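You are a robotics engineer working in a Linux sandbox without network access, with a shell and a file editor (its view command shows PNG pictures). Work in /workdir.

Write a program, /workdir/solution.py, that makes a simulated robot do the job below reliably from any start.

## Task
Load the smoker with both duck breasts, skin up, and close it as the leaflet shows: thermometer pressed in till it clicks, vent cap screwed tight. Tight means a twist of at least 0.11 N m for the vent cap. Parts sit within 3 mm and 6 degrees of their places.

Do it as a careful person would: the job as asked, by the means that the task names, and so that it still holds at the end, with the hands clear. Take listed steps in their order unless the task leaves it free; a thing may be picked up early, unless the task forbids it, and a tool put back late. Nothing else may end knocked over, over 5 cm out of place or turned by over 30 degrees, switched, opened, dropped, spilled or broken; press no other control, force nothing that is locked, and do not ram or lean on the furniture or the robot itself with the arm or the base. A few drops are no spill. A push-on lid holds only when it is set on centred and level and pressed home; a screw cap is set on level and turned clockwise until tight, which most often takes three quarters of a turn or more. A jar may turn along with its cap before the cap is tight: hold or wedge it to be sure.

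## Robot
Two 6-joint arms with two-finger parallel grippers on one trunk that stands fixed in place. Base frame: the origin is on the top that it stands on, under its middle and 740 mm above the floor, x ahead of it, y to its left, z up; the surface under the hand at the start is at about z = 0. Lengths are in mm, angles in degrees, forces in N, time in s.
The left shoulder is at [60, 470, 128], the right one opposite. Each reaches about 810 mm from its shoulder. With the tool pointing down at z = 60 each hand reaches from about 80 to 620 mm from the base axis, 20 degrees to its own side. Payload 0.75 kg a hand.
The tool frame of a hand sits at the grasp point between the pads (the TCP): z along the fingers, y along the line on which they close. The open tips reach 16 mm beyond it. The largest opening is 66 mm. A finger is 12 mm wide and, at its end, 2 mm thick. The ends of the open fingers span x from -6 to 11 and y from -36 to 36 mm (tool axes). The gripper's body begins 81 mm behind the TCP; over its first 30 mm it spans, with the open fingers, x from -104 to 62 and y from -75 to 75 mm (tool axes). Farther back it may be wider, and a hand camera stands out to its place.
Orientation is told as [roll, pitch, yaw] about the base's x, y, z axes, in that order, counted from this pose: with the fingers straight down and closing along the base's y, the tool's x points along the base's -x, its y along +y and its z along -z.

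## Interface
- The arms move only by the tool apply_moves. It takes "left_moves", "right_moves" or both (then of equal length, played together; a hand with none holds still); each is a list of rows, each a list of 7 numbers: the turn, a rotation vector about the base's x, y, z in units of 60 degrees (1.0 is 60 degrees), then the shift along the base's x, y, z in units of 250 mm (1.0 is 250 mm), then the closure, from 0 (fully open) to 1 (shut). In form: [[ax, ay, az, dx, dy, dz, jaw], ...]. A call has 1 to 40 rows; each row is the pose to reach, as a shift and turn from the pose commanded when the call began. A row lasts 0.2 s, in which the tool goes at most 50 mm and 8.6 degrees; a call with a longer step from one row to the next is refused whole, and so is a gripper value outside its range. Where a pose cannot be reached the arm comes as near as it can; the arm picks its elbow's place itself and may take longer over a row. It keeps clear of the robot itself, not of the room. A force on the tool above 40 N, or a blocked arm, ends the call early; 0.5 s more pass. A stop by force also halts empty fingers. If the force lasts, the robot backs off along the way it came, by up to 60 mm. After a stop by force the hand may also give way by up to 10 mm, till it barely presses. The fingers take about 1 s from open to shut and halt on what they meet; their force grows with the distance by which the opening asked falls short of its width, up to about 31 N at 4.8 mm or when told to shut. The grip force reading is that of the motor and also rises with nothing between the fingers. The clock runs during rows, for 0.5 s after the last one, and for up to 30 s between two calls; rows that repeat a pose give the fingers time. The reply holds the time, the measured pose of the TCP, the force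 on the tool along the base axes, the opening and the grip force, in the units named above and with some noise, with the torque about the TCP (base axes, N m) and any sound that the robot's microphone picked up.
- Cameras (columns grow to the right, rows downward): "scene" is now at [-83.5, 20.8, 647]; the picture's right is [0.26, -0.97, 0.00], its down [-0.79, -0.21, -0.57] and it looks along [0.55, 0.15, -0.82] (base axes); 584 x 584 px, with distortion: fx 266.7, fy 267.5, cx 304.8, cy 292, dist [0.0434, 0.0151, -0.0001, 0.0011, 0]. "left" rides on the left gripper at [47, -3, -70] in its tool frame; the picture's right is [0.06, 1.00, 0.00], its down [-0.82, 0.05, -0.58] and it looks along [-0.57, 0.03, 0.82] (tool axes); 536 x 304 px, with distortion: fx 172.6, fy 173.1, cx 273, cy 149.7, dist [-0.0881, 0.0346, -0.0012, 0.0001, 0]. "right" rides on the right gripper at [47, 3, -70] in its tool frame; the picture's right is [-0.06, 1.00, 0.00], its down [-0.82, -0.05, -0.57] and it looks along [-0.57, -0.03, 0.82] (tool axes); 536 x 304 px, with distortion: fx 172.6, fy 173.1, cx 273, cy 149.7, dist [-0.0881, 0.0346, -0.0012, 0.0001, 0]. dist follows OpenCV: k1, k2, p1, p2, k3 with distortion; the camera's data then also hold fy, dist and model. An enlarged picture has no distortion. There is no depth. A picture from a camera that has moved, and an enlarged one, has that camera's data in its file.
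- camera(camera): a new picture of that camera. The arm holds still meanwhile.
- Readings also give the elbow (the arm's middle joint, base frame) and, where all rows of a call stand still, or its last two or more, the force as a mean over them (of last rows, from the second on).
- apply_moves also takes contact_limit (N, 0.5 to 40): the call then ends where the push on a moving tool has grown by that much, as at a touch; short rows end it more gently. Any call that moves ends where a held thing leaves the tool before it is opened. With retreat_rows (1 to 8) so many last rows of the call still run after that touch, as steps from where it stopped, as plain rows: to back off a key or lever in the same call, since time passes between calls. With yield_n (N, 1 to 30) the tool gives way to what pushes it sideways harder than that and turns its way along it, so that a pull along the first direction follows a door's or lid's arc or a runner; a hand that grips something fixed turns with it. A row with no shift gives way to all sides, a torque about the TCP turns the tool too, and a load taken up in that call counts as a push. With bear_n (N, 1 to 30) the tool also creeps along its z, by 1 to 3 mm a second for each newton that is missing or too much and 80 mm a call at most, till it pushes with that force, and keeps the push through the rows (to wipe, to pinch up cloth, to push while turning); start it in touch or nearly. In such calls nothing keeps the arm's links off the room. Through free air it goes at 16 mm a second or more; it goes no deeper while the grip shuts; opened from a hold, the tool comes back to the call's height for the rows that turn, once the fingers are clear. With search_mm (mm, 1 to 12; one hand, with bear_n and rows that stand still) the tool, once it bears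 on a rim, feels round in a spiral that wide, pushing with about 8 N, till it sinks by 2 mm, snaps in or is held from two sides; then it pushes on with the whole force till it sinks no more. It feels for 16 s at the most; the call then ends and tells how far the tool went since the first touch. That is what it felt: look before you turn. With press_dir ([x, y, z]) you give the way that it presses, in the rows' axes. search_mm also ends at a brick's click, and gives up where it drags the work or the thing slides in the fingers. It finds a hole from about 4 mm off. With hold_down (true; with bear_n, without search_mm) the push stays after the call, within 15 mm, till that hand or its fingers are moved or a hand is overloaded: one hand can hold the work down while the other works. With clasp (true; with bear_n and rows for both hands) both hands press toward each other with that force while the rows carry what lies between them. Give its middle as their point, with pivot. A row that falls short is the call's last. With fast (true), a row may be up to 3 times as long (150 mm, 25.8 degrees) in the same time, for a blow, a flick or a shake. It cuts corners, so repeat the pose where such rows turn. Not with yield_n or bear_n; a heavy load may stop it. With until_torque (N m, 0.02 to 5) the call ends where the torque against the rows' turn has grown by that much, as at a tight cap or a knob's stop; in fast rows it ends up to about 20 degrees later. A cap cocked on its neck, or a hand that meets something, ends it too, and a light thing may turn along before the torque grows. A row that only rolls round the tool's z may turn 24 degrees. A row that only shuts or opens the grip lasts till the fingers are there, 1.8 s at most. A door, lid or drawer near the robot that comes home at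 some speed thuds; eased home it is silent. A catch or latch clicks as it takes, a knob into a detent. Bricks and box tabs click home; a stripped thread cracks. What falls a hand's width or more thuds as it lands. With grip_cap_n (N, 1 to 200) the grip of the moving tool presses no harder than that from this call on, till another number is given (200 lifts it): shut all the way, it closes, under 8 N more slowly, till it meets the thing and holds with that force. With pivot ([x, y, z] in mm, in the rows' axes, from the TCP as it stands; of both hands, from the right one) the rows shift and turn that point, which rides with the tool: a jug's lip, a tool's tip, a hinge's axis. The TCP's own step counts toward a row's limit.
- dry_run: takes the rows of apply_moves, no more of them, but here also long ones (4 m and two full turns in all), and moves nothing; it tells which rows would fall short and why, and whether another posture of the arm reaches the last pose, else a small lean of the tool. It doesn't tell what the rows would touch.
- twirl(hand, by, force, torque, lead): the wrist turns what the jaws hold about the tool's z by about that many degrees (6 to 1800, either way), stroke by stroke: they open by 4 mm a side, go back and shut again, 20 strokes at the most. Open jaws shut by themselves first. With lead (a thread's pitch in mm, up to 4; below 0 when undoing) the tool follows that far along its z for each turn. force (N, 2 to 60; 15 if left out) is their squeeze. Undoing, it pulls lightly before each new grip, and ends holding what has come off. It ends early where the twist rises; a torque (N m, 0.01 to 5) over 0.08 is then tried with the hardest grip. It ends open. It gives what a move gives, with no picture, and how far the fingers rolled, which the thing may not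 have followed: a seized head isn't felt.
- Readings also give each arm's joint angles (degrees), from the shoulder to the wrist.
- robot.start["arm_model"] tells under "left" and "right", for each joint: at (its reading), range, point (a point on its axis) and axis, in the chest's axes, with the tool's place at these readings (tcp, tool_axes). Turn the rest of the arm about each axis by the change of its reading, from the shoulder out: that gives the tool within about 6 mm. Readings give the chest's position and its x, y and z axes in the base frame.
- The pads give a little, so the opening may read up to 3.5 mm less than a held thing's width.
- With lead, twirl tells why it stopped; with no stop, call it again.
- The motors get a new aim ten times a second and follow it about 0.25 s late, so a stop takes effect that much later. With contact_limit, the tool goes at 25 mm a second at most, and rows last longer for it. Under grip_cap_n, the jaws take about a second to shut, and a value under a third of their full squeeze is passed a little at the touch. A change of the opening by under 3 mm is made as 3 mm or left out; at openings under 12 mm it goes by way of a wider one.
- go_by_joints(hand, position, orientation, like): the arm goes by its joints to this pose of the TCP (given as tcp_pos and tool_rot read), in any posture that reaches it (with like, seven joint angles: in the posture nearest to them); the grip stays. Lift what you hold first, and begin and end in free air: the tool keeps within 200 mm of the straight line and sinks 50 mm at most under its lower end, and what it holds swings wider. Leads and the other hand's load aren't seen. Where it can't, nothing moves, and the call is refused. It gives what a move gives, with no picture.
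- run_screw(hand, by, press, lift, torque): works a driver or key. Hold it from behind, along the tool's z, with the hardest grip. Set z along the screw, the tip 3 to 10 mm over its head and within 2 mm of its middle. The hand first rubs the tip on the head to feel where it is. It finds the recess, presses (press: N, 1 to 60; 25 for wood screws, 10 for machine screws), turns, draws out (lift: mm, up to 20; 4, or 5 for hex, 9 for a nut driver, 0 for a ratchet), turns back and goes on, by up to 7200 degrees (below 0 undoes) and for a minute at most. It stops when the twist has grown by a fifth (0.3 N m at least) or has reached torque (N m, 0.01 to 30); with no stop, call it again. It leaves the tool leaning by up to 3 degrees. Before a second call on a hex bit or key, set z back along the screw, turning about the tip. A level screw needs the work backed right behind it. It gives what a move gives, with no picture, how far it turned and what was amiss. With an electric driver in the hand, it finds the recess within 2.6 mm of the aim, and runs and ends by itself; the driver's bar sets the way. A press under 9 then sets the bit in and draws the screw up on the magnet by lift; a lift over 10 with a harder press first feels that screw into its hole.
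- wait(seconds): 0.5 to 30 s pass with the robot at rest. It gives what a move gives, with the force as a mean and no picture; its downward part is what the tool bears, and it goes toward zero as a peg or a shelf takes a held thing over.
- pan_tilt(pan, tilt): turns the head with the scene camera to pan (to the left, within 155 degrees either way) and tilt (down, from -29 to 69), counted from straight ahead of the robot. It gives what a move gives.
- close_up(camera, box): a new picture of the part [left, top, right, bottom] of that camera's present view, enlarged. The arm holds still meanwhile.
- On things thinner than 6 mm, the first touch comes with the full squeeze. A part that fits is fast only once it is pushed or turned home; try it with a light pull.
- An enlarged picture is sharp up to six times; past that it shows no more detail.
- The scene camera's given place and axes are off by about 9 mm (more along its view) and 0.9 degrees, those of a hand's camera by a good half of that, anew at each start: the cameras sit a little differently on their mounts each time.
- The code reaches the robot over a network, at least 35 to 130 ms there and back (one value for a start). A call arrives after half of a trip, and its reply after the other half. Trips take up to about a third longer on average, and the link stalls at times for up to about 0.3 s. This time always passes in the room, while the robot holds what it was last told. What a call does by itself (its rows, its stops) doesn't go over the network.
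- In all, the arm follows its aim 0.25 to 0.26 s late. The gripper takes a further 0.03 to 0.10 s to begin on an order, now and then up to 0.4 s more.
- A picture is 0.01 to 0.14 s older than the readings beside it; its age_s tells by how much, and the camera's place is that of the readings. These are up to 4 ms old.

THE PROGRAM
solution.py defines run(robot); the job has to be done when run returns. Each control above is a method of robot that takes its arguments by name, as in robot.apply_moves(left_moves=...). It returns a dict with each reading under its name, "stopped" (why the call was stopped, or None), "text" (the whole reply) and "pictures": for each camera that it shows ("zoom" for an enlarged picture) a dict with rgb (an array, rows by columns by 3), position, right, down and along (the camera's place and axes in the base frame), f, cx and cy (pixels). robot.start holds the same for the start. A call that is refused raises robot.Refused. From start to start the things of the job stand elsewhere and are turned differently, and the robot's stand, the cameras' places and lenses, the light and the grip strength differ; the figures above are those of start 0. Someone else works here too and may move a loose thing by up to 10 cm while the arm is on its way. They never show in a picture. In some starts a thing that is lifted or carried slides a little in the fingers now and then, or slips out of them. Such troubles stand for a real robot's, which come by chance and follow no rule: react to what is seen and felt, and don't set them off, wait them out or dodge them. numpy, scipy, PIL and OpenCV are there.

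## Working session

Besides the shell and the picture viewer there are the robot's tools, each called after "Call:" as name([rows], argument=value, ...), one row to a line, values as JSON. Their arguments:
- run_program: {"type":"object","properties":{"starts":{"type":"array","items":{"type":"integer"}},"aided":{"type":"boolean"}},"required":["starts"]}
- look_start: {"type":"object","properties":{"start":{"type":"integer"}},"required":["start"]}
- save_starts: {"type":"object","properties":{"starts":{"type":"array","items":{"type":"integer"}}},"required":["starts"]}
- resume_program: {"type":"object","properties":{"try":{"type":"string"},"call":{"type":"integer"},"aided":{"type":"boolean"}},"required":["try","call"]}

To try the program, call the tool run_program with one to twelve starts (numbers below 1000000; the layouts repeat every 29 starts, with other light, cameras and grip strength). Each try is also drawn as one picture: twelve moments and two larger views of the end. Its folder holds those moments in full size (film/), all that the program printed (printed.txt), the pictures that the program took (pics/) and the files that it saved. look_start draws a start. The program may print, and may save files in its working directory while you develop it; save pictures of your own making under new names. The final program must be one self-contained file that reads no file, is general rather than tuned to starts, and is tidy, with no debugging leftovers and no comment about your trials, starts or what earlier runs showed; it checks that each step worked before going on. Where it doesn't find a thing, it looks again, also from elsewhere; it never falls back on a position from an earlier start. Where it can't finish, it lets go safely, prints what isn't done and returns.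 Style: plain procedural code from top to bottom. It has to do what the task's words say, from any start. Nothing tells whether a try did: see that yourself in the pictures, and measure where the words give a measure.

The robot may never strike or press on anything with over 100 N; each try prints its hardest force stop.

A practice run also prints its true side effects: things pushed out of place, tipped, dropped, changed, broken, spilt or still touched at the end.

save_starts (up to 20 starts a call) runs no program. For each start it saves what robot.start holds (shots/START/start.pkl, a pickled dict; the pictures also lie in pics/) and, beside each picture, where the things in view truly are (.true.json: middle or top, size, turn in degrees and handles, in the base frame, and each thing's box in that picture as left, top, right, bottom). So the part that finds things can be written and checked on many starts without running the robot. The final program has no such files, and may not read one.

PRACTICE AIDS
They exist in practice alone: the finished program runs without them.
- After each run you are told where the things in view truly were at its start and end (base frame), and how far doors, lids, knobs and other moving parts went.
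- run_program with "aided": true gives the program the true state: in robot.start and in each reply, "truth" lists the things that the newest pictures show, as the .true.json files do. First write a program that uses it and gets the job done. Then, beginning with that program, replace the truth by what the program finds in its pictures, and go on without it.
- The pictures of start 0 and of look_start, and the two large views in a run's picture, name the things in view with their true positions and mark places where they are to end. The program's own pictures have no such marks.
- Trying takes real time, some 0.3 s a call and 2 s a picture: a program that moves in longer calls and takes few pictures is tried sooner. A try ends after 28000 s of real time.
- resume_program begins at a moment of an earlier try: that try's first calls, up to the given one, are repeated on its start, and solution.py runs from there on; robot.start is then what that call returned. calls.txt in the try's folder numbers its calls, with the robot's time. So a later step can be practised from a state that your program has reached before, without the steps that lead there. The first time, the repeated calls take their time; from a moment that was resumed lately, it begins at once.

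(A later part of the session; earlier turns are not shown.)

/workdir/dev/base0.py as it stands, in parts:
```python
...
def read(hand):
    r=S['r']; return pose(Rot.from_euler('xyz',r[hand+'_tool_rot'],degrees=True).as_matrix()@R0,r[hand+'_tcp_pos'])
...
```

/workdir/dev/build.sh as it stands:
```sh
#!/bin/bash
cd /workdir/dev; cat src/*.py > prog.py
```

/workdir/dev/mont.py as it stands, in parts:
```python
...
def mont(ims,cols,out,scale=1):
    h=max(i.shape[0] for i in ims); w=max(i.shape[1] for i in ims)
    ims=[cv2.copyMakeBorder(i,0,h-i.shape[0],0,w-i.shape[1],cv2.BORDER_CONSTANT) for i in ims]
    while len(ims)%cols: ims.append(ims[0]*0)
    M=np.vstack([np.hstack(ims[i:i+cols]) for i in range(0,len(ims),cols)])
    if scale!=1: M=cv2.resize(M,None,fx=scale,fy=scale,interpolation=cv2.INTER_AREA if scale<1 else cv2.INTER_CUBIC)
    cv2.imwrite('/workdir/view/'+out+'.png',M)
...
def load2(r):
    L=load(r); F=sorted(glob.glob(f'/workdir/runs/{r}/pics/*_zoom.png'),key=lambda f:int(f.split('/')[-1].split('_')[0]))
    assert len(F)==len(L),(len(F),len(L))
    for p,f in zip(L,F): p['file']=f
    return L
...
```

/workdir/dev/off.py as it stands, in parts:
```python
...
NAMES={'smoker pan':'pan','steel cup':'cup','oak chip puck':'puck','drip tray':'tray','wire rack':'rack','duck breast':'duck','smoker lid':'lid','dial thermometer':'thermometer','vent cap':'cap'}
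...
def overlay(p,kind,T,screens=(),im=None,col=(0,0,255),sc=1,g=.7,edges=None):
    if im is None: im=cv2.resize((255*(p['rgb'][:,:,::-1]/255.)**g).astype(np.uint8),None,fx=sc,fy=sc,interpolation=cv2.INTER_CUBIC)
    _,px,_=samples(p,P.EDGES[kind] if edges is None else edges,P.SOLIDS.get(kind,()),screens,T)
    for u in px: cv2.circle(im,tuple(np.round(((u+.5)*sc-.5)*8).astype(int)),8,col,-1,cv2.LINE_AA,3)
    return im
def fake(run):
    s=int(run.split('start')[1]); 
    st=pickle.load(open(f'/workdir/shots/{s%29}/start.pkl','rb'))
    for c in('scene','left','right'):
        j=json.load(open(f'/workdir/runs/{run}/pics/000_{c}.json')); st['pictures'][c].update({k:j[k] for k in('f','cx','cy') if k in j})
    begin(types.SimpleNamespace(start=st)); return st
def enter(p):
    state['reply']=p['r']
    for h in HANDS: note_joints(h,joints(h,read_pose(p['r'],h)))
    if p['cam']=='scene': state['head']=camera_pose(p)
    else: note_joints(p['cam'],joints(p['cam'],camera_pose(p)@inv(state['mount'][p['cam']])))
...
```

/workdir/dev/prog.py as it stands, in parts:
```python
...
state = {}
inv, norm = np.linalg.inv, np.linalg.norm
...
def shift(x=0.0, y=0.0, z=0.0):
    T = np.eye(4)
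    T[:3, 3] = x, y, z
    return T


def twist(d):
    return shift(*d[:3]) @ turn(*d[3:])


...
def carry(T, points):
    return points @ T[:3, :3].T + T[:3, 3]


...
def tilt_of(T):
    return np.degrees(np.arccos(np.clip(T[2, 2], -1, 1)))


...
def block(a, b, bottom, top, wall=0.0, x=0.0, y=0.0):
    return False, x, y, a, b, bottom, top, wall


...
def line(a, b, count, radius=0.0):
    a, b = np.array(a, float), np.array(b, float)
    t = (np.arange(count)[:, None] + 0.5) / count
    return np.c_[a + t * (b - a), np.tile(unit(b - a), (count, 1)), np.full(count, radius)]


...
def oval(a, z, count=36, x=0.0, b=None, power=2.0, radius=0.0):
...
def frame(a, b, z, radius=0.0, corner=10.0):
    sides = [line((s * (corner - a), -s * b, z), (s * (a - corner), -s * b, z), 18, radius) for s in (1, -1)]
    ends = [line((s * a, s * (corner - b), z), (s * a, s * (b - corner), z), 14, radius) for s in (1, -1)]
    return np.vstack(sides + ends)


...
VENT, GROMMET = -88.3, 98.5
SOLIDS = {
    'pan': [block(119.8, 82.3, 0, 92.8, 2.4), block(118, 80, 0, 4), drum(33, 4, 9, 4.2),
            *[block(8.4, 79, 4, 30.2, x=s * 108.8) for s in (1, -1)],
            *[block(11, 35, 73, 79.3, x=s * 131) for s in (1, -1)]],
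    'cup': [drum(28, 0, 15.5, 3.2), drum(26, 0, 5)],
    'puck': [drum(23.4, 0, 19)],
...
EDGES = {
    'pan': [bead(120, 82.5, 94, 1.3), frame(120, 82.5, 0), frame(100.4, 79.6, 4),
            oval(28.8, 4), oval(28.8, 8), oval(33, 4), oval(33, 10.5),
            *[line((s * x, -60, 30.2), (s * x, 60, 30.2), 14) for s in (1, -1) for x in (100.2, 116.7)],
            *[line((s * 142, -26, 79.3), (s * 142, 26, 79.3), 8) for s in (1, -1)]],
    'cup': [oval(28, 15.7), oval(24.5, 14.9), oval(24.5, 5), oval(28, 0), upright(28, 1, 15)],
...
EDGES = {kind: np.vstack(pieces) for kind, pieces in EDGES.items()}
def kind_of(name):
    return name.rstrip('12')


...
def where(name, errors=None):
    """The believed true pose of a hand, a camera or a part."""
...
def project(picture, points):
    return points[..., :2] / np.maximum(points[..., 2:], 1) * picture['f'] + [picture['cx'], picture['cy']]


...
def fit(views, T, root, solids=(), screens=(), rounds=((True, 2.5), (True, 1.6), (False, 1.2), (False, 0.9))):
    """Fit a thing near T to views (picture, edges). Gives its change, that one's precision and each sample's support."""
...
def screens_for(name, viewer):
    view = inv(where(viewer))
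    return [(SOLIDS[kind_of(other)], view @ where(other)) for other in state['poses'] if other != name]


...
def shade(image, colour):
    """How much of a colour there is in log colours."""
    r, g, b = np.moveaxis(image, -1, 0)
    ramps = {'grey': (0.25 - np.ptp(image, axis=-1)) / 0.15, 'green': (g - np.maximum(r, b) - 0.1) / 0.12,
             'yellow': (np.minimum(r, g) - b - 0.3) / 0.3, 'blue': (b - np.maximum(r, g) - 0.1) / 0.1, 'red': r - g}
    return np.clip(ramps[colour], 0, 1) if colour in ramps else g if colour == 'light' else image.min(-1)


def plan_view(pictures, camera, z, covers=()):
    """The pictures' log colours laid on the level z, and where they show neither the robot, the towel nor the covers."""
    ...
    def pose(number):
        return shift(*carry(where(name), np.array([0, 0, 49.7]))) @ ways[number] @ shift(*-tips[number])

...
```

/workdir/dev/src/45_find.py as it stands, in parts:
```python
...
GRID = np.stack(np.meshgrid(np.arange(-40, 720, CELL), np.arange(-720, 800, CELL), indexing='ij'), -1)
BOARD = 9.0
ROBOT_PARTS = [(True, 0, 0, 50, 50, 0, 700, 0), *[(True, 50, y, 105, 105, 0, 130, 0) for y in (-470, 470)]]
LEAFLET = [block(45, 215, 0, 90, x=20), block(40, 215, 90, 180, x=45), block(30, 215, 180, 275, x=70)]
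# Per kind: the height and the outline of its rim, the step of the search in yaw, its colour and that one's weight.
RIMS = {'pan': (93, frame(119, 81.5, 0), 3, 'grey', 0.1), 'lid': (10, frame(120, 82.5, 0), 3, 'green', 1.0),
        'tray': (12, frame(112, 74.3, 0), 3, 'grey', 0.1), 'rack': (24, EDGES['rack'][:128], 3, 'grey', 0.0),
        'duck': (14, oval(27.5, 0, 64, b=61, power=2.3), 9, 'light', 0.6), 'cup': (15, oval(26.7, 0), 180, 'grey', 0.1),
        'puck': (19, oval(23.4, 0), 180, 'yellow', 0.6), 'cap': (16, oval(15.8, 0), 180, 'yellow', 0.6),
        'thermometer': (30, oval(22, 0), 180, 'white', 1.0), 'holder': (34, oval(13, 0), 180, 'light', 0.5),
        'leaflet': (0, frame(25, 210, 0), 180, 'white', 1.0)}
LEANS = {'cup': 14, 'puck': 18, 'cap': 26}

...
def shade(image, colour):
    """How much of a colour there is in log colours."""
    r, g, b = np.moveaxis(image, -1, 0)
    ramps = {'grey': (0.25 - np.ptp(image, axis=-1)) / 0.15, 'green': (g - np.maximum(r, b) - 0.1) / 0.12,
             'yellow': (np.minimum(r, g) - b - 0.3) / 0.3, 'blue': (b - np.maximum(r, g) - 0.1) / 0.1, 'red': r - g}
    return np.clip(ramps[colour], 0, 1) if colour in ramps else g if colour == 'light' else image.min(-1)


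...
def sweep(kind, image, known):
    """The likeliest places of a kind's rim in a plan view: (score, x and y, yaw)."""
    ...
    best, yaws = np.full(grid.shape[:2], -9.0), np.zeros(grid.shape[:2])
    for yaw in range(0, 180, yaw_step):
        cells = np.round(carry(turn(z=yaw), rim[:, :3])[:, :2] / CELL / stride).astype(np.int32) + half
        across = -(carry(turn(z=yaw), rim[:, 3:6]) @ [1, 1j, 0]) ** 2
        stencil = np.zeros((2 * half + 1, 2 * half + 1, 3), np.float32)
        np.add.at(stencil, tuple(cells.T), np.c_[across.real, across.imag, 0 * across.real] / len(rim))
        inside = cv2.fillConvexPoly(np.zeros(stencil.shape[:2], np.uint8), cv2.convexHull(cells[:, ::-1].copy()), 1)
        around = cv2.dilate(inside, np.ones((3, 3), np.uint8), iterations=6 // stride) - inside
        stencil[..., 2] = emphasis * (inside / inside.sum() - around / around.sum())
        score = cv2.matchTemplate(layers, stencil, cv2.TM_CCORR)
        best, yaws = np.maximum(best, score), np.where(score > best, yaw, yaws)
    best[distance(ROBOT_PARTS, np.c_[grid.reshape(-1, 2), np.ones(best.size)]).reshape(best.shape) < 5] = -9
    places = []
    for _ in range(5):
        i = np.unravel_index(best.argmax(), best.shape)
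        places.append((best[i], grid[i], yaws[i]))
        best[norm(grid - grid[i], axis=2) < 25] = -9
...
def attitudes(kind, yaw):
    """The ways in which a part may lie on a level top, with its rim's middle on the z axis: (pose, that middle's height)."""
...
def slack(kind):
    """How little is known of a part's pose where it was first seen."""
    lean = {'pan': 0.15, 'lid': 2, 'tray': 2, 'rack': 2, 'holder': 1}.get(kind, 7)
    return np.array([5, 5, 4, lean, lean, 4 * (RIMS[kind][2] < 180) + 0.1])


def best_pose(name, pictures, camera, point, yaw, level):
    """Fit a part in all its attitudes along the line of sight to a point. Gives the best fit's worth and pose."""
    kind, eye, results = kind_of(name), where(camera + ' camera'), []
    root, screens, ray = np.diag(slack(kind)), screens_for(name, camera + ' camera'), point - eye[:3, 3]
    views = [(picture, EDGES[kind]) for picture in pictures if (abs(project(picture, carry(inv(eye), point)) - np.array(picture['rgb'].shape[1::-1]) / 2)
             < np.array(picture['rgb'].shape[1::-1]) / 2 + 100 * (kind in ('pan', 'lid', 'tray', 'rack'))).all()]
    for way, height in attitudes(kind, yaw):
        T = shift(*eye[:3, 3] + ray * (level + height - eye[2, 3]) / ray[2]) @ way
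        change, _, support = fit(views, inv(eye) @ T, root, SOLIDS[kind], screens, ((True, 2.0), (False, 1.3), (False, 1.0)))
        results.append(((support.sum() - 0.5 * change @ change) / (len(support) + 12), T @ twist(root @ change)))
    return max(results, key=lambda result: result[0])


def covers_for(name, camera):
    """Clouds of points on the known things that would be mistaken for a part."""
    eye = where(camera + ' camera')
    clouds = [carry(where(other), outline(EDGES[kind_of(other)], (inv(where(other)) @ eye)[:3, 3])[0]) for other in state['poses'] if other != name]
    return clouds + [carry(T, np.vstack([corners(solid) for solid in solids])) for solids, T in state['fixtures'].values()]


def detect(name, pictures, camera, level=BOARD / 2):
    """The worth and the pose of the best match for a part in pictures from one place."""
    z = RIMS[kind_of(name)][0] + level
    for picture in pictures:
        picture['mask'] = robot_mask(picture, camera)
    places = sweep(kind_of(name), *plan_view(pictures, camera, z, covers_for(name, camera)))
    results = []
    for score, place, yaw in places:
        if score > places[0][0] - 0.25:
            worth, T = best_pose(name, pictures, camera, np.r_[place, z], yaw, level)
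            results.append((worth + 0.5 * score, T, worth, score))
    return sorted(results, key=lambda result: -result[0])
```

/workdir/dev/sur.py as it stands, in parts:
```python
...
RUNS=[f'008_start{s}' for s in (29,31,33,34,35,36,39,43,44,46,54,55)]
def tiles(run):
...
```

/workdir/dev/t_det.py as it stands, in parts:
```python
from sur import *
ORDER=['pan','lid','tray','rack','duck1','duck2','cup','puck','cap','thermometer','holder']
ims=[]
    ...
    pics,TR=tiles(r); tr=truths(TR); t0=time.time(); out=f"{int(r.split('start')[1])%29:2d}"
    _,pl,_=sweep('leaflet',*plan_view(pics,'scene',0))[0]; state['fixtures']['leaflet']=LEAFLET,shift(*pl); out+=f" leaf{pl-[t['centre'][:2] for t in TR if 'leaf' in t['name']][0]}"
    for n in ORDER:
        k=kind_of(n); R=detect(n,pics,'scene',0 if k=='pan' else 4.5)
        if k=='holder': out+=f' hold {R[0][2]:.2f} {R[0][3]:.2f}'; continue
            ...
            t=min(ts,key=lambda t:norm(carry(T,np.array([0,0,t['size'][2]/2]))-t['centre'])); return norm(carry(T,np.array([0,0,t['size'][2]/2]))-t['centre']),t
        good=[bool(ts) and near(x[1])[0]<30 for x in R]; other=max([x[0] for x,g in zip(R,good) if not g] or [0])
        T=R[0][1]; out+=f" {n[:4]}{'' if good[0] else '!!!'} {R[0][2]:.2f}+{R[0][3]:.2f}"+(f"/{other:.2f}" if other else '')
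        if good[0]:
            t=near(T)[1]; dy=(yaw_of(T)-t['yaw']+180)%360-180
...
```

```bash
cd /workdir/dev; sed -i "s/out+=f\" leaf{pl-\[t\['centre'\]\[:2\] for t in TR if 'leaf' in t\['name'\]\]\[0\]}\"/out+=f\" leaf{pl-([t['centre'][:2] for t in TR if 'leaf' in t['name']]+[0])[0]}\"/" t_det.py; python t_det.py
```

```text
 0 leaf[570. 242.] pan 0.77+0.83 lid 0.73+1.50 tray 0.59+0.58/0.65 rack 0.58+0.58/0.74 duck 0.84+0.99 duck 0.71+0.80 cup 0.61+0.77/0.55 puck!!! 0.47+0.73/0.83 cap 0.83+1.38 ther 0.58+1.36 hold 0.16 0.54 10s
 2 leaf[454. 168.] pan!!! 0.25+0.62/0.56 lid 0.73+1.46 tray 0.60+0.78/0.63 rack!!! 0.22+0.43/0.44 duck 0.82+0.88 duck 0.68+0.74/0.71 cup 0.74+0.73/0.74 puck!!! 0.40+0.51/0.66 cap 0.72+1.21 ther 0.57+1.11 hold 0.81 0.98 11s
 4 leaf[598. 108.] pan 0.71+0.76/0.59 lid 0.73+1.39 tray 0.56+0.72/0.72 rack 0.58+0.61/0.64 duck 0.85+0.99 duck 0.82+0.90 cup 0.62+0.69/0.64 puck 0.65+1.01 cap 0.79+1.34 ther 0.63+0.96/0.88 hold 0.69 1.04 10s
 5 leaf[522. -32.] pan 0.78+0.60/0.61 lid 0.75+1.32 tray 0.61+0.79 rack 0.63+0.73/0.71 duck 0.85+1.01 duck 0.84+0.86 cup 0.67+0.83/0.82 puck 0.68+0.85/0.85(tilt 23 vs 0) cap 0.69+1.05 ther 0.50+0.99 hold 0.69 1.02 10s
 6 leaf[562. 228.] pan 0.69+0.74/0.61 lid 0.74+1.66 tray 0.58+0.61/0.65 rack 0.63+0.64/0.70 duck 0.88+0.95 duck 0.82+0.97 cup 0.63+0.86 puck 0.60+1.05 cap 0.70+0.93 ther 0.60+1.15 hold 0.74 1.02 10s
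 7 leaf[570. 126.] pan 0.73+0.79/0.63 lid 0.71+1.44 tray 0.59+0.85 rack 0.62+0.72/0.78 duck 0.81+0.95 duck 0.81+0.79/0.65 cup 0.70+0.81 puck 0.65+1.10/0.70 cap 0.84+1.39 ther!!! 0.48+0.90/0.93 hold 0.78 0.95 11s
10 leaf[558.   0.] pan 0.69+0.76/0.57 lid 0.76+1.64 tray 0.72+0.87 rack 0.59+0.53/0.49 duck 0.86+1.03(tilt 9 vs 0) duck 0.88+0.95(tilt 8 vs 0) cup 0.73+0.87 puck 0.71+0.86/0.94 cap 0.84+1.32 ther 0.51+1.70 hold 0.23 0.55 15s
14 leaf[552.  22.] pan 0.68+0.66/0.58 lid 0.74+1.69 tray 0.64+0.84 rack 0.66+0.63/0.73 duck 0.82+0.97(tilt 10 vs 0) duck 0.81+0.92(tilt 11 vs 0) cup 0.71+0.80/0.61 puck 0.63+0.96 cap 0.73+1.26 ther 0.53+1.58 hold 0.25 0.46 13s
15 leaf[584. 206.] pan 0.75+0.73/0.61 lid 0.70+1.22 tray 0.60+0.66/0.81 rack 0.65+0.60/0.70 duck 0.86+0.92 duck 0.81+0.87 cup!!! 0.36+0.57/0.65 puck 0.69+0.89/0.99 cap 0.85+1.34 ther 0.50+1.46 hold 0.14 0.49 10s
17 leaf[564.  18.] pan 0.77+0.61/0.58 lid 0.70+1.59 tray 0.60+0.83 rack 0.65+0.64/0.77 duck 0.83+0.99(tilt 11 vs 0) duck 0.84+0.98(tilt 10 vs 0) cup 0.67+0.84/0.69 puck 0.67+1.13(tilt 33 vs 0) cap 0.77+1.14 ther 0.50+1.71 hold 0.22 0.49 12s
25 leaf[560. 142.] pan 0.59+0.67/0.48 lid!!! 0.50+1.38/1.19 tray 0.56+0.74/0.63 rack 0.60+0.50/0.51 duck 0.81+0.86 duck 0.74+0.81(tilt 8 vs 0) cup 0.65+0.87/0.69 puck 0.65+0.93 cap!!! 0.62+1.20/1.23 ther 0.49+1.31 hold 0.30 0.80 13s
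26 leaf[526. 340.] pan 0.72+0.75/0.57 lid 0.74+1.65 tray 0.63+0.80/0.81 rack!!! 0.25+0.59/0.55 duck 0.84+1.08(tilt 9 vs 0) duck 0.85+1.05(tilt 8 vs 0) cup 0.73+0.85 puck 0.70+1.04 cap 0.78+1.37(tilt 24 vs 0) ther 0.59+1.03/0.95 hold 0.76 1.08 11s
```

```bash
cd /workdir/dev; cat > v2.py <<'EOF'
from sur import *
ims=[]
for i in sys.argv[1:]:
    pics,TR=tiles(RUNS[int(i)]); im,kn=plan_view(pics,'scene',0); a=np.clip(np.exp(im)-20,0,255).astype(np.uint8); a[~kn]//=3
    w=(shade(im,'white')>np.median(shade(im,'white')[kn])+.35)&(shade(im,'grey')>.2)
    b=a.copy(); b[w]=(255,0,255)
    ims+=[a[::-1,::-1,::-1],b[::-1,::-1,::-1]]
mont(ims,2,'a')
EOF
python v2.py 1 10 11
```

```text
(no output)
```

View /workdir/view/a.png

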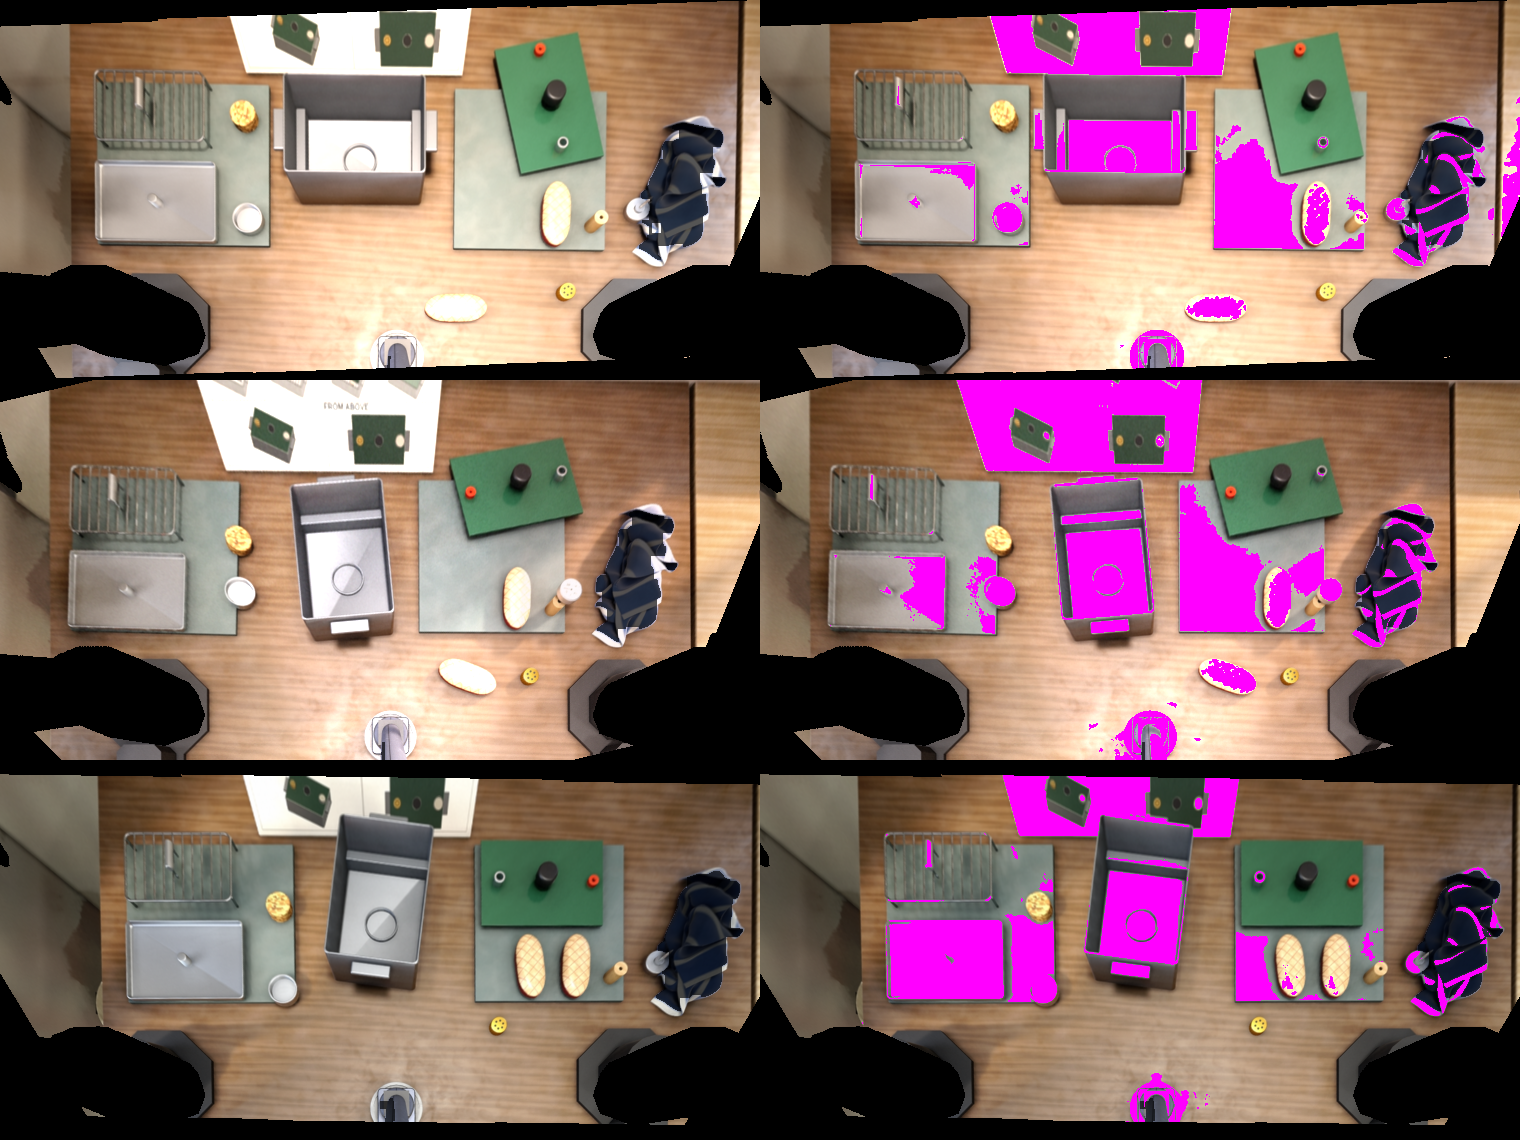

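```bash
cd /workdir/dev; python - <<'EOF'
s=open('src/45_find.py').read()
s=s.replace(""", 'holder': (34, oval(13, 0), 180, 'light', 0.5),
        'leaflet': (0, frame(25, 210, 0), 180, 'white', 1.0)}""",""", 'holder': (34, oval(13, 0), 180, 'light', 0.5)}""")
s=s.replace("LEAFLET = [block(45, 215, 0, 90, x=20), block(40, 215, 90, 180, x=45), block(30, 215, 180, 275, x=70)]\n","")
s+='''

def find_leaflet(pictures):
    """Note the leaflet, which leans back from its foot, as a thing to keep clear of."""
    image, known = plan_view(pictures, 'scene', 0, covers_for(None, 'scene'))
    white, far = shade(image, 'white') * (shade(image, 'grey') > 0), known & (GRID[..., 0] > 580)
    _, labels = cv2.connectedComponents((known & (white > np.percentile(white[far], 90) - 0.25)).astype(np.uint8))
    cells = GRID[labels == np.bincount(labels[far & (labels > 0)]).argmax()]
    foot = np.percentile(cells[:, 0], 1)
    ends = np.percentile(cells[cells[:, 0] < foot + 40, 1], [0, 100])
    steps = [block(45, max(np.ptp(ends) / 2, 210) + 5, z, z + 92, x=40 + z / 3) for z in (0, 92, 184)]
    state['fixtures']['leaflet'] = steps, shift(foot, ends.mean())
'''
open('src/45_find.py','w').write(s)
s=open('t_det.py').read()
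a=s.index("    _,pl,_=sweep"); b=s.index("    for n in ORDER")
s=s[:a]+s[b:]
s=s.replace("        k=kind_of(n); R=","        if n=='lid': find_leaflet(pics); out+=f\" leaf{state['fixtures']['leaflet'][1][:2,3]-([t['centre'][:2] for t in TR if 'leaf' in t['name']]+[0])[0]}\"\n        k=kind_of(n); R=")
s=s.replace("'cup','puck','cap'","'cup','cap','puck'")
s=s.replace("        if good[0]:","""        if not good[0] or '(' in out[-1:]:
          for x in R[:3]:
            V=inv(where('scene camera')); c=carry(V@x[1],np.array([0,0,20.])); p=min(pics,key=lambda p:abs(project(p,c)-292).max()); u=project(p,c); w=300 if k in('lid','pan','tray','rack') else 100
            ims.append(cv2.resize(cv2.getRectSubPix(overlay(p,k,V@x[1],g=1),(w,w),tuple(map(float,u))),(300,300))); cv2.putText(ims[-1],f'{out[:2]} {k} {x[2]:.2f} {x[3]:.2f}',(2,14),0,.5,(0,255,255),1)
        if good[0]:""")
s+="if ims: mont(ims,6,'a')\n"
open('t_det.py','w').write(s)
EOF
./build.sh; python t_det.py 0 1 5 8 10 11
```

```text
 0 pan 0.77+0.83 leaf[550. 255.] lid 0.73+1.51 tray 0.59+0.58/0.65 rack 0.58+0.58/0.74 duck 0.84+0.99 duck 0.71+0.80 cup 0.61+0.77/0.55 cap 0.83+1.38 puck 0.65+0.63/0.83 ther 0.58+1.36 hold 0.16 0.54 12s
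 2 pan 0.64+0.75/0.56 leaf[573.2  93. ] lid 0.73+1.46 tray 0.60+0.78/0.69 rack 0.57+0.46/0.44 duck 0.82+0.88 duck 0.68+0.74/0.54 cup 0.74+0.73/0.69 cap 0.72+1.21 puck 0.72+1.04 ther 0.57+1.11 hold 0.81 0.98 9s
 7 pan 0.73+0.91/0.63 leaf[552. 134.] lid 0.71+1.44 tray 0.59+0.85 rack 0.62+0.72/0.78 duck 0.81+0.95 duck 0.81+0.79/0.65 cup 0.70+0.81 cap 0.84+1.39 puck 0.65+1.10 ther!!! 0.48+0.90/0.93 hold 0.78 0.95 9s
15 pan 0.75+0.73/0.61 leaf[562. 221.] lid 0.70+1.22 tray 0.60+0.66/0.81 rack 0.65+0.60/0.70 duck 0.86+0.92 duck 0.81+0.87 cup!!! 0.36+0.57/0.65 cap 0.85+1.34 puck 0.69+0.89/0.99 ther 0.50+1.46 hold 0.14 0.49 9s
25 pan 0.59+0.68/0.48 leaf[538. 144.] lid!!! 0.50+1.38/1.19 tray 0.56+0.74/0.63 rack 0.60+0.50/0.51 duck 0.81+0.86 duck 0.74+0.81(tilt 8 vs 0) cup 0.65+0.87/0.69 cap!!! 0.62+1.20/1.23 puck 0.65+0.93 ther 0.49+1.31 hold 0.30 0.80 9s
26 pan 0.72+0.81/0.58 leaf[570. 205.] lid 0.74+1.65 tray 0.63+0.80/0.81 rack 0.63+0.59/0.71 duck 0.84+1.08(tilt 9 vs 0) duck 0.85+1.05(tilt 8 vs 0) cup 0.73+0.85 cap 0.78+1.37(tilt 24 vs 0) puck 0.70+1.04 ther 0.59+1.03/0.95 hold 0.76 1.08 10s
```

View /workdir/view/a.png

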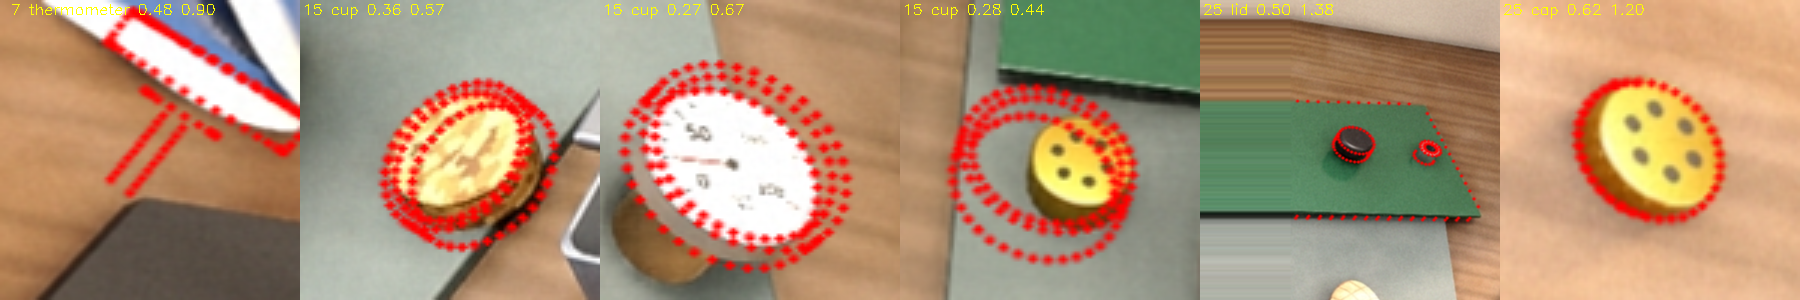

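```bash
cd /workdir/dev; python - <<'EOF'
s=open('src/45_find.py').read()
s=s.replace("LEANS = {","""MARKS = {'lid': ('red', oval(6.5, 17, 8, GROMMET)), 'thermometer': ('grey', line((0, 0, 3), (0, 0, 50), 10)), 'cup': ('grey', oval(14, 5, 8)),
         'puck': ('yellow', oval(14, 19, 12)), 'cap': ('yellow', oval(13, 12, 12))}
LEANS = {""")
s=s.replace("'red': r - g}","'red': (r - g - 0.3) / 0.3}")
s=s.replace("""        stencil[..., 2] = emphasis * (inside / inside.sum() - around / around.sum())""","""        depth = cv2.distanceTransform(inside, cv2.DIST_L2, 3)
        stencil[..., 2] = emphasis * (depth / depth.sum() - around / around.sum())""")
s=s.replace("""{'pan': 0.15, 'lid': 2, 'tray': 2, 'rack': 2, 'holder': 1}""","""{'pan': 0.15, 'lid': 2.5, 'tray': 2, 'rack': 2, 'holder': 0.5}""")
a=s.index("def best_pose"); b=s.index("def covers_for")
s=s[:a]+'''def off_centre(picture, point):
    """By how many pixels a point (camera frame) lies outside a picture."""
    half = np.array(picture['rgb'].shape[1::-1]) / 2
    return (abs(project(picture, point) - half) - half).max()


def best_pose(name, pictures, camera, point, yaw, level):
    """Fit a part in all its attitudes along the line of sight to a point. Gives the best fit's worth and pose."""
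    kind, eye, results = kind_of(name), where(camera + ' camera'), []
    root, screens, ray = np.diag(slack(kind) + [0, 0, 0, 1, 1, 0]), screens_for(name, camera + ' camera'), point - eye[:3, 3]
    pictures = sorted(pictures, key=lambda picture: off_centre(picture, carry(inv(eye), point)))[:4 if RIMS[kind][2] < 9 else 1]
    for way, height in attitudes(kind, yaw):
        T = shift(*ray * (level + height - eye[2, 3]) / ray[2] + eye[:3, 3]) @ way
        change, _, support = fit([(picture, EDGES[kind]) for picture in pictures], inv(eye) @ T, root, SOLIDS[kind], screens,
                                 ((True, 2.2), (True, 1.5), (False, 1.0)))
        T, tint = T @ twist(root @ change), 1.0
        if kind in MARKS:
            marks = carry(inv(eye) @ T, MARKS[kind][1][:, :3])
            picture = min(pictures, key=lambda picture: off_centre(picture, marks.mean(0)))
            colours = cv2.remap(picture['rgb'], project(picture, marks)[None].astype(np.float32), None, cv2.INTER_LINEAR)
            tint = shade(np.log(colours + 20.0), MARKS[kind][0]).mean()
        results.append(((support.sum() - 0.5 * change @ change) / (len(support) + 12) - 0.25 * (1 - tint), T))
    return max(results, key=lambda result: result[0])


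'''+s[b:]
s=s.replace("if score > places[0][0] - 0.25:","if score > 0.6 * places[0][0]:").replace("worth + 0.5 * score","worth + 0.3 * score")
open('src/45_find.py','w').write(s)
EOF
./build.sh; sed -i 's/<30 for x in R/<42 for x in R/' t_det.py; python t_det.py
```

```text
 0 pan 0.78+0.83/0.46 leaf[550. 255.] lid 0.73+1.50 tray 0.60+0.59/0.55 rack 0.57+0.58/0.65 duck 0.75+1.04 duck 0.71+0.85/0.46 cup 0.61+0.78/0.42 cap 0.75+1.42 puck 0.44+0.67/0.38(tilt 14 vs 0) ther 0.45+1.45 hold 0.14 0.53 11s
 2 pan 0.67+0.75/0.46 leaf[574.  93.] lid 0.73+1.45/0.29 tray 0.64+0.79/0.61 rack 0.56+0.50/0.35 duck 0.76+0.92 duck 0.64+0.78/0.44 cup 0.67+0.73/0.36 cap 0.60+1.26 puck 0.63+1.07 ther 0.44+1.21 hold 0.73 0.97 11s
 4 pan 0.76+0.80/0.40 leaf[578. 120.] lid 0.73+1.37/0.26 tray 0.56+0.72/0.58 rack 0.58+0.61/0.56 duck 0.78+1.03 duck 0.74+0.93 cup 0.58+0.69/0.42 cap 0.70+1.38 puck 0.57+1.04 ther 0.54+1.04/0.50 hold 0.61 1.03 13s
 5 pan 0.80+0.77/0.55 leaf[502. -38.] lid 0.75+1.33/0.22 tray 0.63+0.80/0.56 rack 0.63+0.73/0.50 duck 0.78+1.06 duck 0.77+0.88/0.50 cup 0.64+0.83/0.45 cap 0.49+1.04 puck 0.39+0.84/0.41(tilt 23 vs 0) ther 0.47+1.04 hold 0.64 1.01 11s
 6 pan 0.77+0.78/0.53 leaf[542. 233.] lid 0.74+1.68/0.27 tray 0.58+0.62/0.55 rack 0.63+0.64/0.43 duck 0.76+0.99/0.58 duck 0.74+1.02/0.58 cup 0.59+0.86/0.27 cap 0.57+0.88/0.55(tilt 20 vs 0) puck 0.52+1.08 ther 0.55+1.28 hold 0.67 1.00 10s
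 7 pan 0.74+0.91/0.50 leaf[552. 134.] lid 0.71+1.42/0.30 tray 0.63+0.85/0.56 rack 0.62+0.72/0.67 duck 0.72+1.01/0.49 duck 0.73+0.83/0.49 cup 0.67+0.82/0.27 cap 0.78+1.43 puck 0.60+1.13 ther 0.59+0.73/0.61 hold 0.70 0.94 15s
10 pan 0.75+0.77/0.50 leaf[538.  -3.] lid 0.76+1.66/0.31 tray 0.74+0.87/0.65 rack 0.61+0.53/0.48 duck 0.75+1.09(tilt 8 vs 0) duck 0.76+1.00(tilt 8 vs 0) cup 0.69+0.87/0.43 cap 0.70+1.37/0.39 puck 0.44+0.86/0.47 ther 0.38+1.75 hold 0.21 0.58 13s
14 pan 0.75+0.79/0.49 leaf[534.  21.] lid 0.74+1.72/0.30 tray 0.65+0.85/0.66 rack 0.66+0.63/0.54 duck 0.72+1.05(tilt 9 vs 0) duck 0.67+0.98/0.53(tilt 10 vs 0) cup 0.68+0.81/0.45 cap 0.62+1.28 puck 0.50+0.96/0.33 ther 0.34+1.70 hold 0.23 0.48 14s
15 pan 0.78+0.73/0.49 leaf[562. 221.] lid 0.69+1.20/0.24 tray 0.61+0.66/0.67 rack 0.65+0.60/0.62 duck 0.75+0.95 duck 0.74+0.91 cup 0.65+0.41/0.45 cap 0.73+1.38 puck 0.45+0.89/0.54 ther 0.44+1.47 hold 0.14 0.49 15s
17 pan 0.77+0.81/0.48 leaf[544.  20.] lid 0.70+1.61 tray 0.61+0.83/0.56 rack 0.64+0.64/0.39 duck 0.74+1.07(tilt 11 vs 0) duck 0.70+1.04 cup 0.64+0.84/0.42 cap 0.51+1.18/0.37(tilt 7 vs 30) puck 0.48+1.16/0.42(tilt 31 vs 0) ther 0.37+1.78 hold 0.20 0.49 14s
25 pan 0.66+0.69/0.38 leaf[538. 144.] lid 0.61+1.48/0.25 tray 0.60+0.74/0.53 rack 0.60+0.50/0.47 duck 0.73+0.92 duck 0.67+0.86/0.37(tilt 8 vs 0) cup 0.58+0.87/0.34 cap 0.63+1.24(tilt 25 vs 0) puck 0.55+0.94/0.30 ther 0.41+1.39(tilt 177 vs 4) hold 0.16 0.51 11s
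26 pan 0.74+0.81/0.46 leaf[570. 205.] lid 0.74+1.65 tray 0.64+0.81/0.70 rack 0.63+0.59/0.61 duck 0.76+1.15/0.51(tilt 9 vs 0) duck 0.74+1.10/0.51 cup 0.66+0.86/0.25 cap 0.67+1.40(tilt 25 vs 0) puck 0.52+1.06 ther 0.55+1.15/0.54 hold 0.68 1.08 12s
```

```bash
cd /workdir/dev; python - <<'EOF'
s=open('src/45_find.py').read()
s=s.replace("""    for way, height in attitudes(kind, yaw):
        T = shift""","""    for way, height in attitudes(kind, yaw):
        T = shift""")
s=s.replace(" - 0.25 * (1 - tint), T))"," - 0.25 * (1 - tint) - 0.08 * (way[2, 2] < 0.99), T))")
s=s.replace("'yellow': (np.minimum(r, g) - b - 0.3) / 0.3","'yellow': (np.minimum(r, g) - b - 0.28) / 0.25")
s=s.replace("""def detect(name, pictures, camera, level=BOARD / 2):""","""def detect(name, pictures, camera, level=BOARD / 2, middle=(0, 0), radius=2000):""")
s=s.replace("""    places = sweep(kind_of(name), *plan_view(pictures, camera, z, covers_for(name, camera)))
""","""    image, known = plan_view(pictures, camera, z, covers_for(name, camera))
    places = sweep(kind_of(name), image, known & (norm(GRID - middle, axis=2) < radius))
""")
open('src/45_find.py','w').write(s)
EOF
./build.sh; cat > t_det2.py <<'EOF'
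from sur import *
ims=[]
for kind in sys.argv[1:]:
  out=kind
  for r in RUNS:
    L=load2(r); fake(r); full=[k for k,v in NAMES.items() if v==kind][0]
    for j,p in enumerate([pic(p) for p in L if p['tag']==full]):
        ts=[t for t in p['truth'] if t['name']==full]
        if not ts: continue
        enter(p); t=ts[0]; t0=time.time()
        R=detect(kind,[p],p['cam'],4.5,np.array(t['centre'][:2])+[20,20],130); T=R[0][1]; d=norm(carry(T,np.array([0,0,t['size'][2]/2]))-t['centre'])
        bad=d>35 or abs(tilt_of(T)-t['tilt'])>10
        out+=f" | {int(r.split('start')[1])%29} {R[0][2]:.2f} {tilt_of(T):.0f}/{t['tilt']}{'!!!' if bad else ''}"
        if bad or R[0][2]<.5:
            V=inv(where(p['cam']+' camera')); u=project(p,carry(V@T,np.array([0,0,t['size'][2]/2])))
            ims.append(cv2.getRectSubPix(overlay(p,kind,V@T,g=1,sc=2),(260,260),tuple(map(float,u*2)))); cv2.putText(ims[-1],out.split('|')[-1],(2,14),0,.5,(0,255,255),1)
  print(out,f'{time.time()-t0:.1f}s',flush=True)
if ims: mont(ims[:28],7,'a')
EOF
python t_det2.py cup puck cap thermometer
```

```text
cup | 0 0.67 5/0 | 0 0.68 0/0 | 2 0.71 3/0 | 2 0.47 3/0 | 4 0.79 2/0 | 4 0.75 3/0 | 5 0.74 0/0 | 5 0.64 1/0 | 6 0.54 5/0 | 6 0.65 1/0 | 7 0.59 1/0 | 7 0.66 0/0 | 10 0.55 3/11 | 10 0.46 11/11 | 14 0.59 5/0 | 14 0.58 3/0 | 15 0.75 0/0 | 15 0.74 1/0 | 17 0.74 6/0 | 17 0.73 6/0 | 25 0.61 5/15 | 25 0.62 6/15 | 26 0.73 5/0 | 26 0.76 1/0 0.3s
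puck | 0 0.47 4/0 | 0 0.54 1/0 | 2 0.41 0/0 | 2 0.46 0/0 | 4 0.66 3/0 | 4 0.62 3/0 | 5 0.36 18/0!!! | 5 0.43 3/0 | 6 0.52 5/0 | 6 0.48 6/0 | 7 0.57 18/0!!! | 7 0.57 5/0 | 10 0.47 4/17!!! | 10 0.45 3/17!!! | 14 0.56 5/19!!! | 14 0.55 7/19!!! | 15 0.49 2/0 | 15 0.46 4/0 | 17 0.60 5/0 | 17 0.56 6/0 | 25 0.34 2/22!!! | 25 0.40 1/22!!! | 26 0.73 4/0 | 26 0.70 5/0 0.4s
cap | 0 0.52 9/0 | 0 0.53 26/0!!! | 2 0.65 3/0 | 2 0.68 3/0 | 4 0.73 8/0 | 4 0.73 0/0 | 5 0.52 4/0 | 5 0.54 2/0 | 6 0.78 5/0 | 6 0.72 7/0 | 7 0.60 1/0 | 7 0.72 1/0 | 10 0.73 3/0 | 10 0.73 4/0 | 14 0.55 1/0 | 14 0.59 1/0 | 15 0.72 2/0 | 15 0.70 2/0 | 17 0.75 6/30!!! | 17 0.73 9/30!!! | 25 0.43 27/0!!! | 25 0.47 27/0!!! | 26 0.58 20/0!!! | 26 0.60 2/0 0.5s
thermometer | 0 0.42 3/11 | 0 0.39 5/11 | 2 0.47 176/175 | 2 0.36 62/175!!! | 4 0.43 61/61 | 4 0.34 53/61 | 5 0.46 59/61 | 5 0.46 61/61 | 6 0.50 178/180 | 6 0.51 176/180 | 7 0.13 58/61!!! | 7 0.57 61/61 | 10 0.54 3/0 | 10 0.46 6/0 | 14 0.52 4/7 | 14 0.39 2/7 | 15 0.37 4/0!!! | 15 0.46 3/0 | 17 0.50 4/0 | 17 0.40 7/0 | 25 0.43 4/4 | 25 0.40 3/4 | 26 0.36 176/175 | 26 0.17 2/175!!! 2.1s
```

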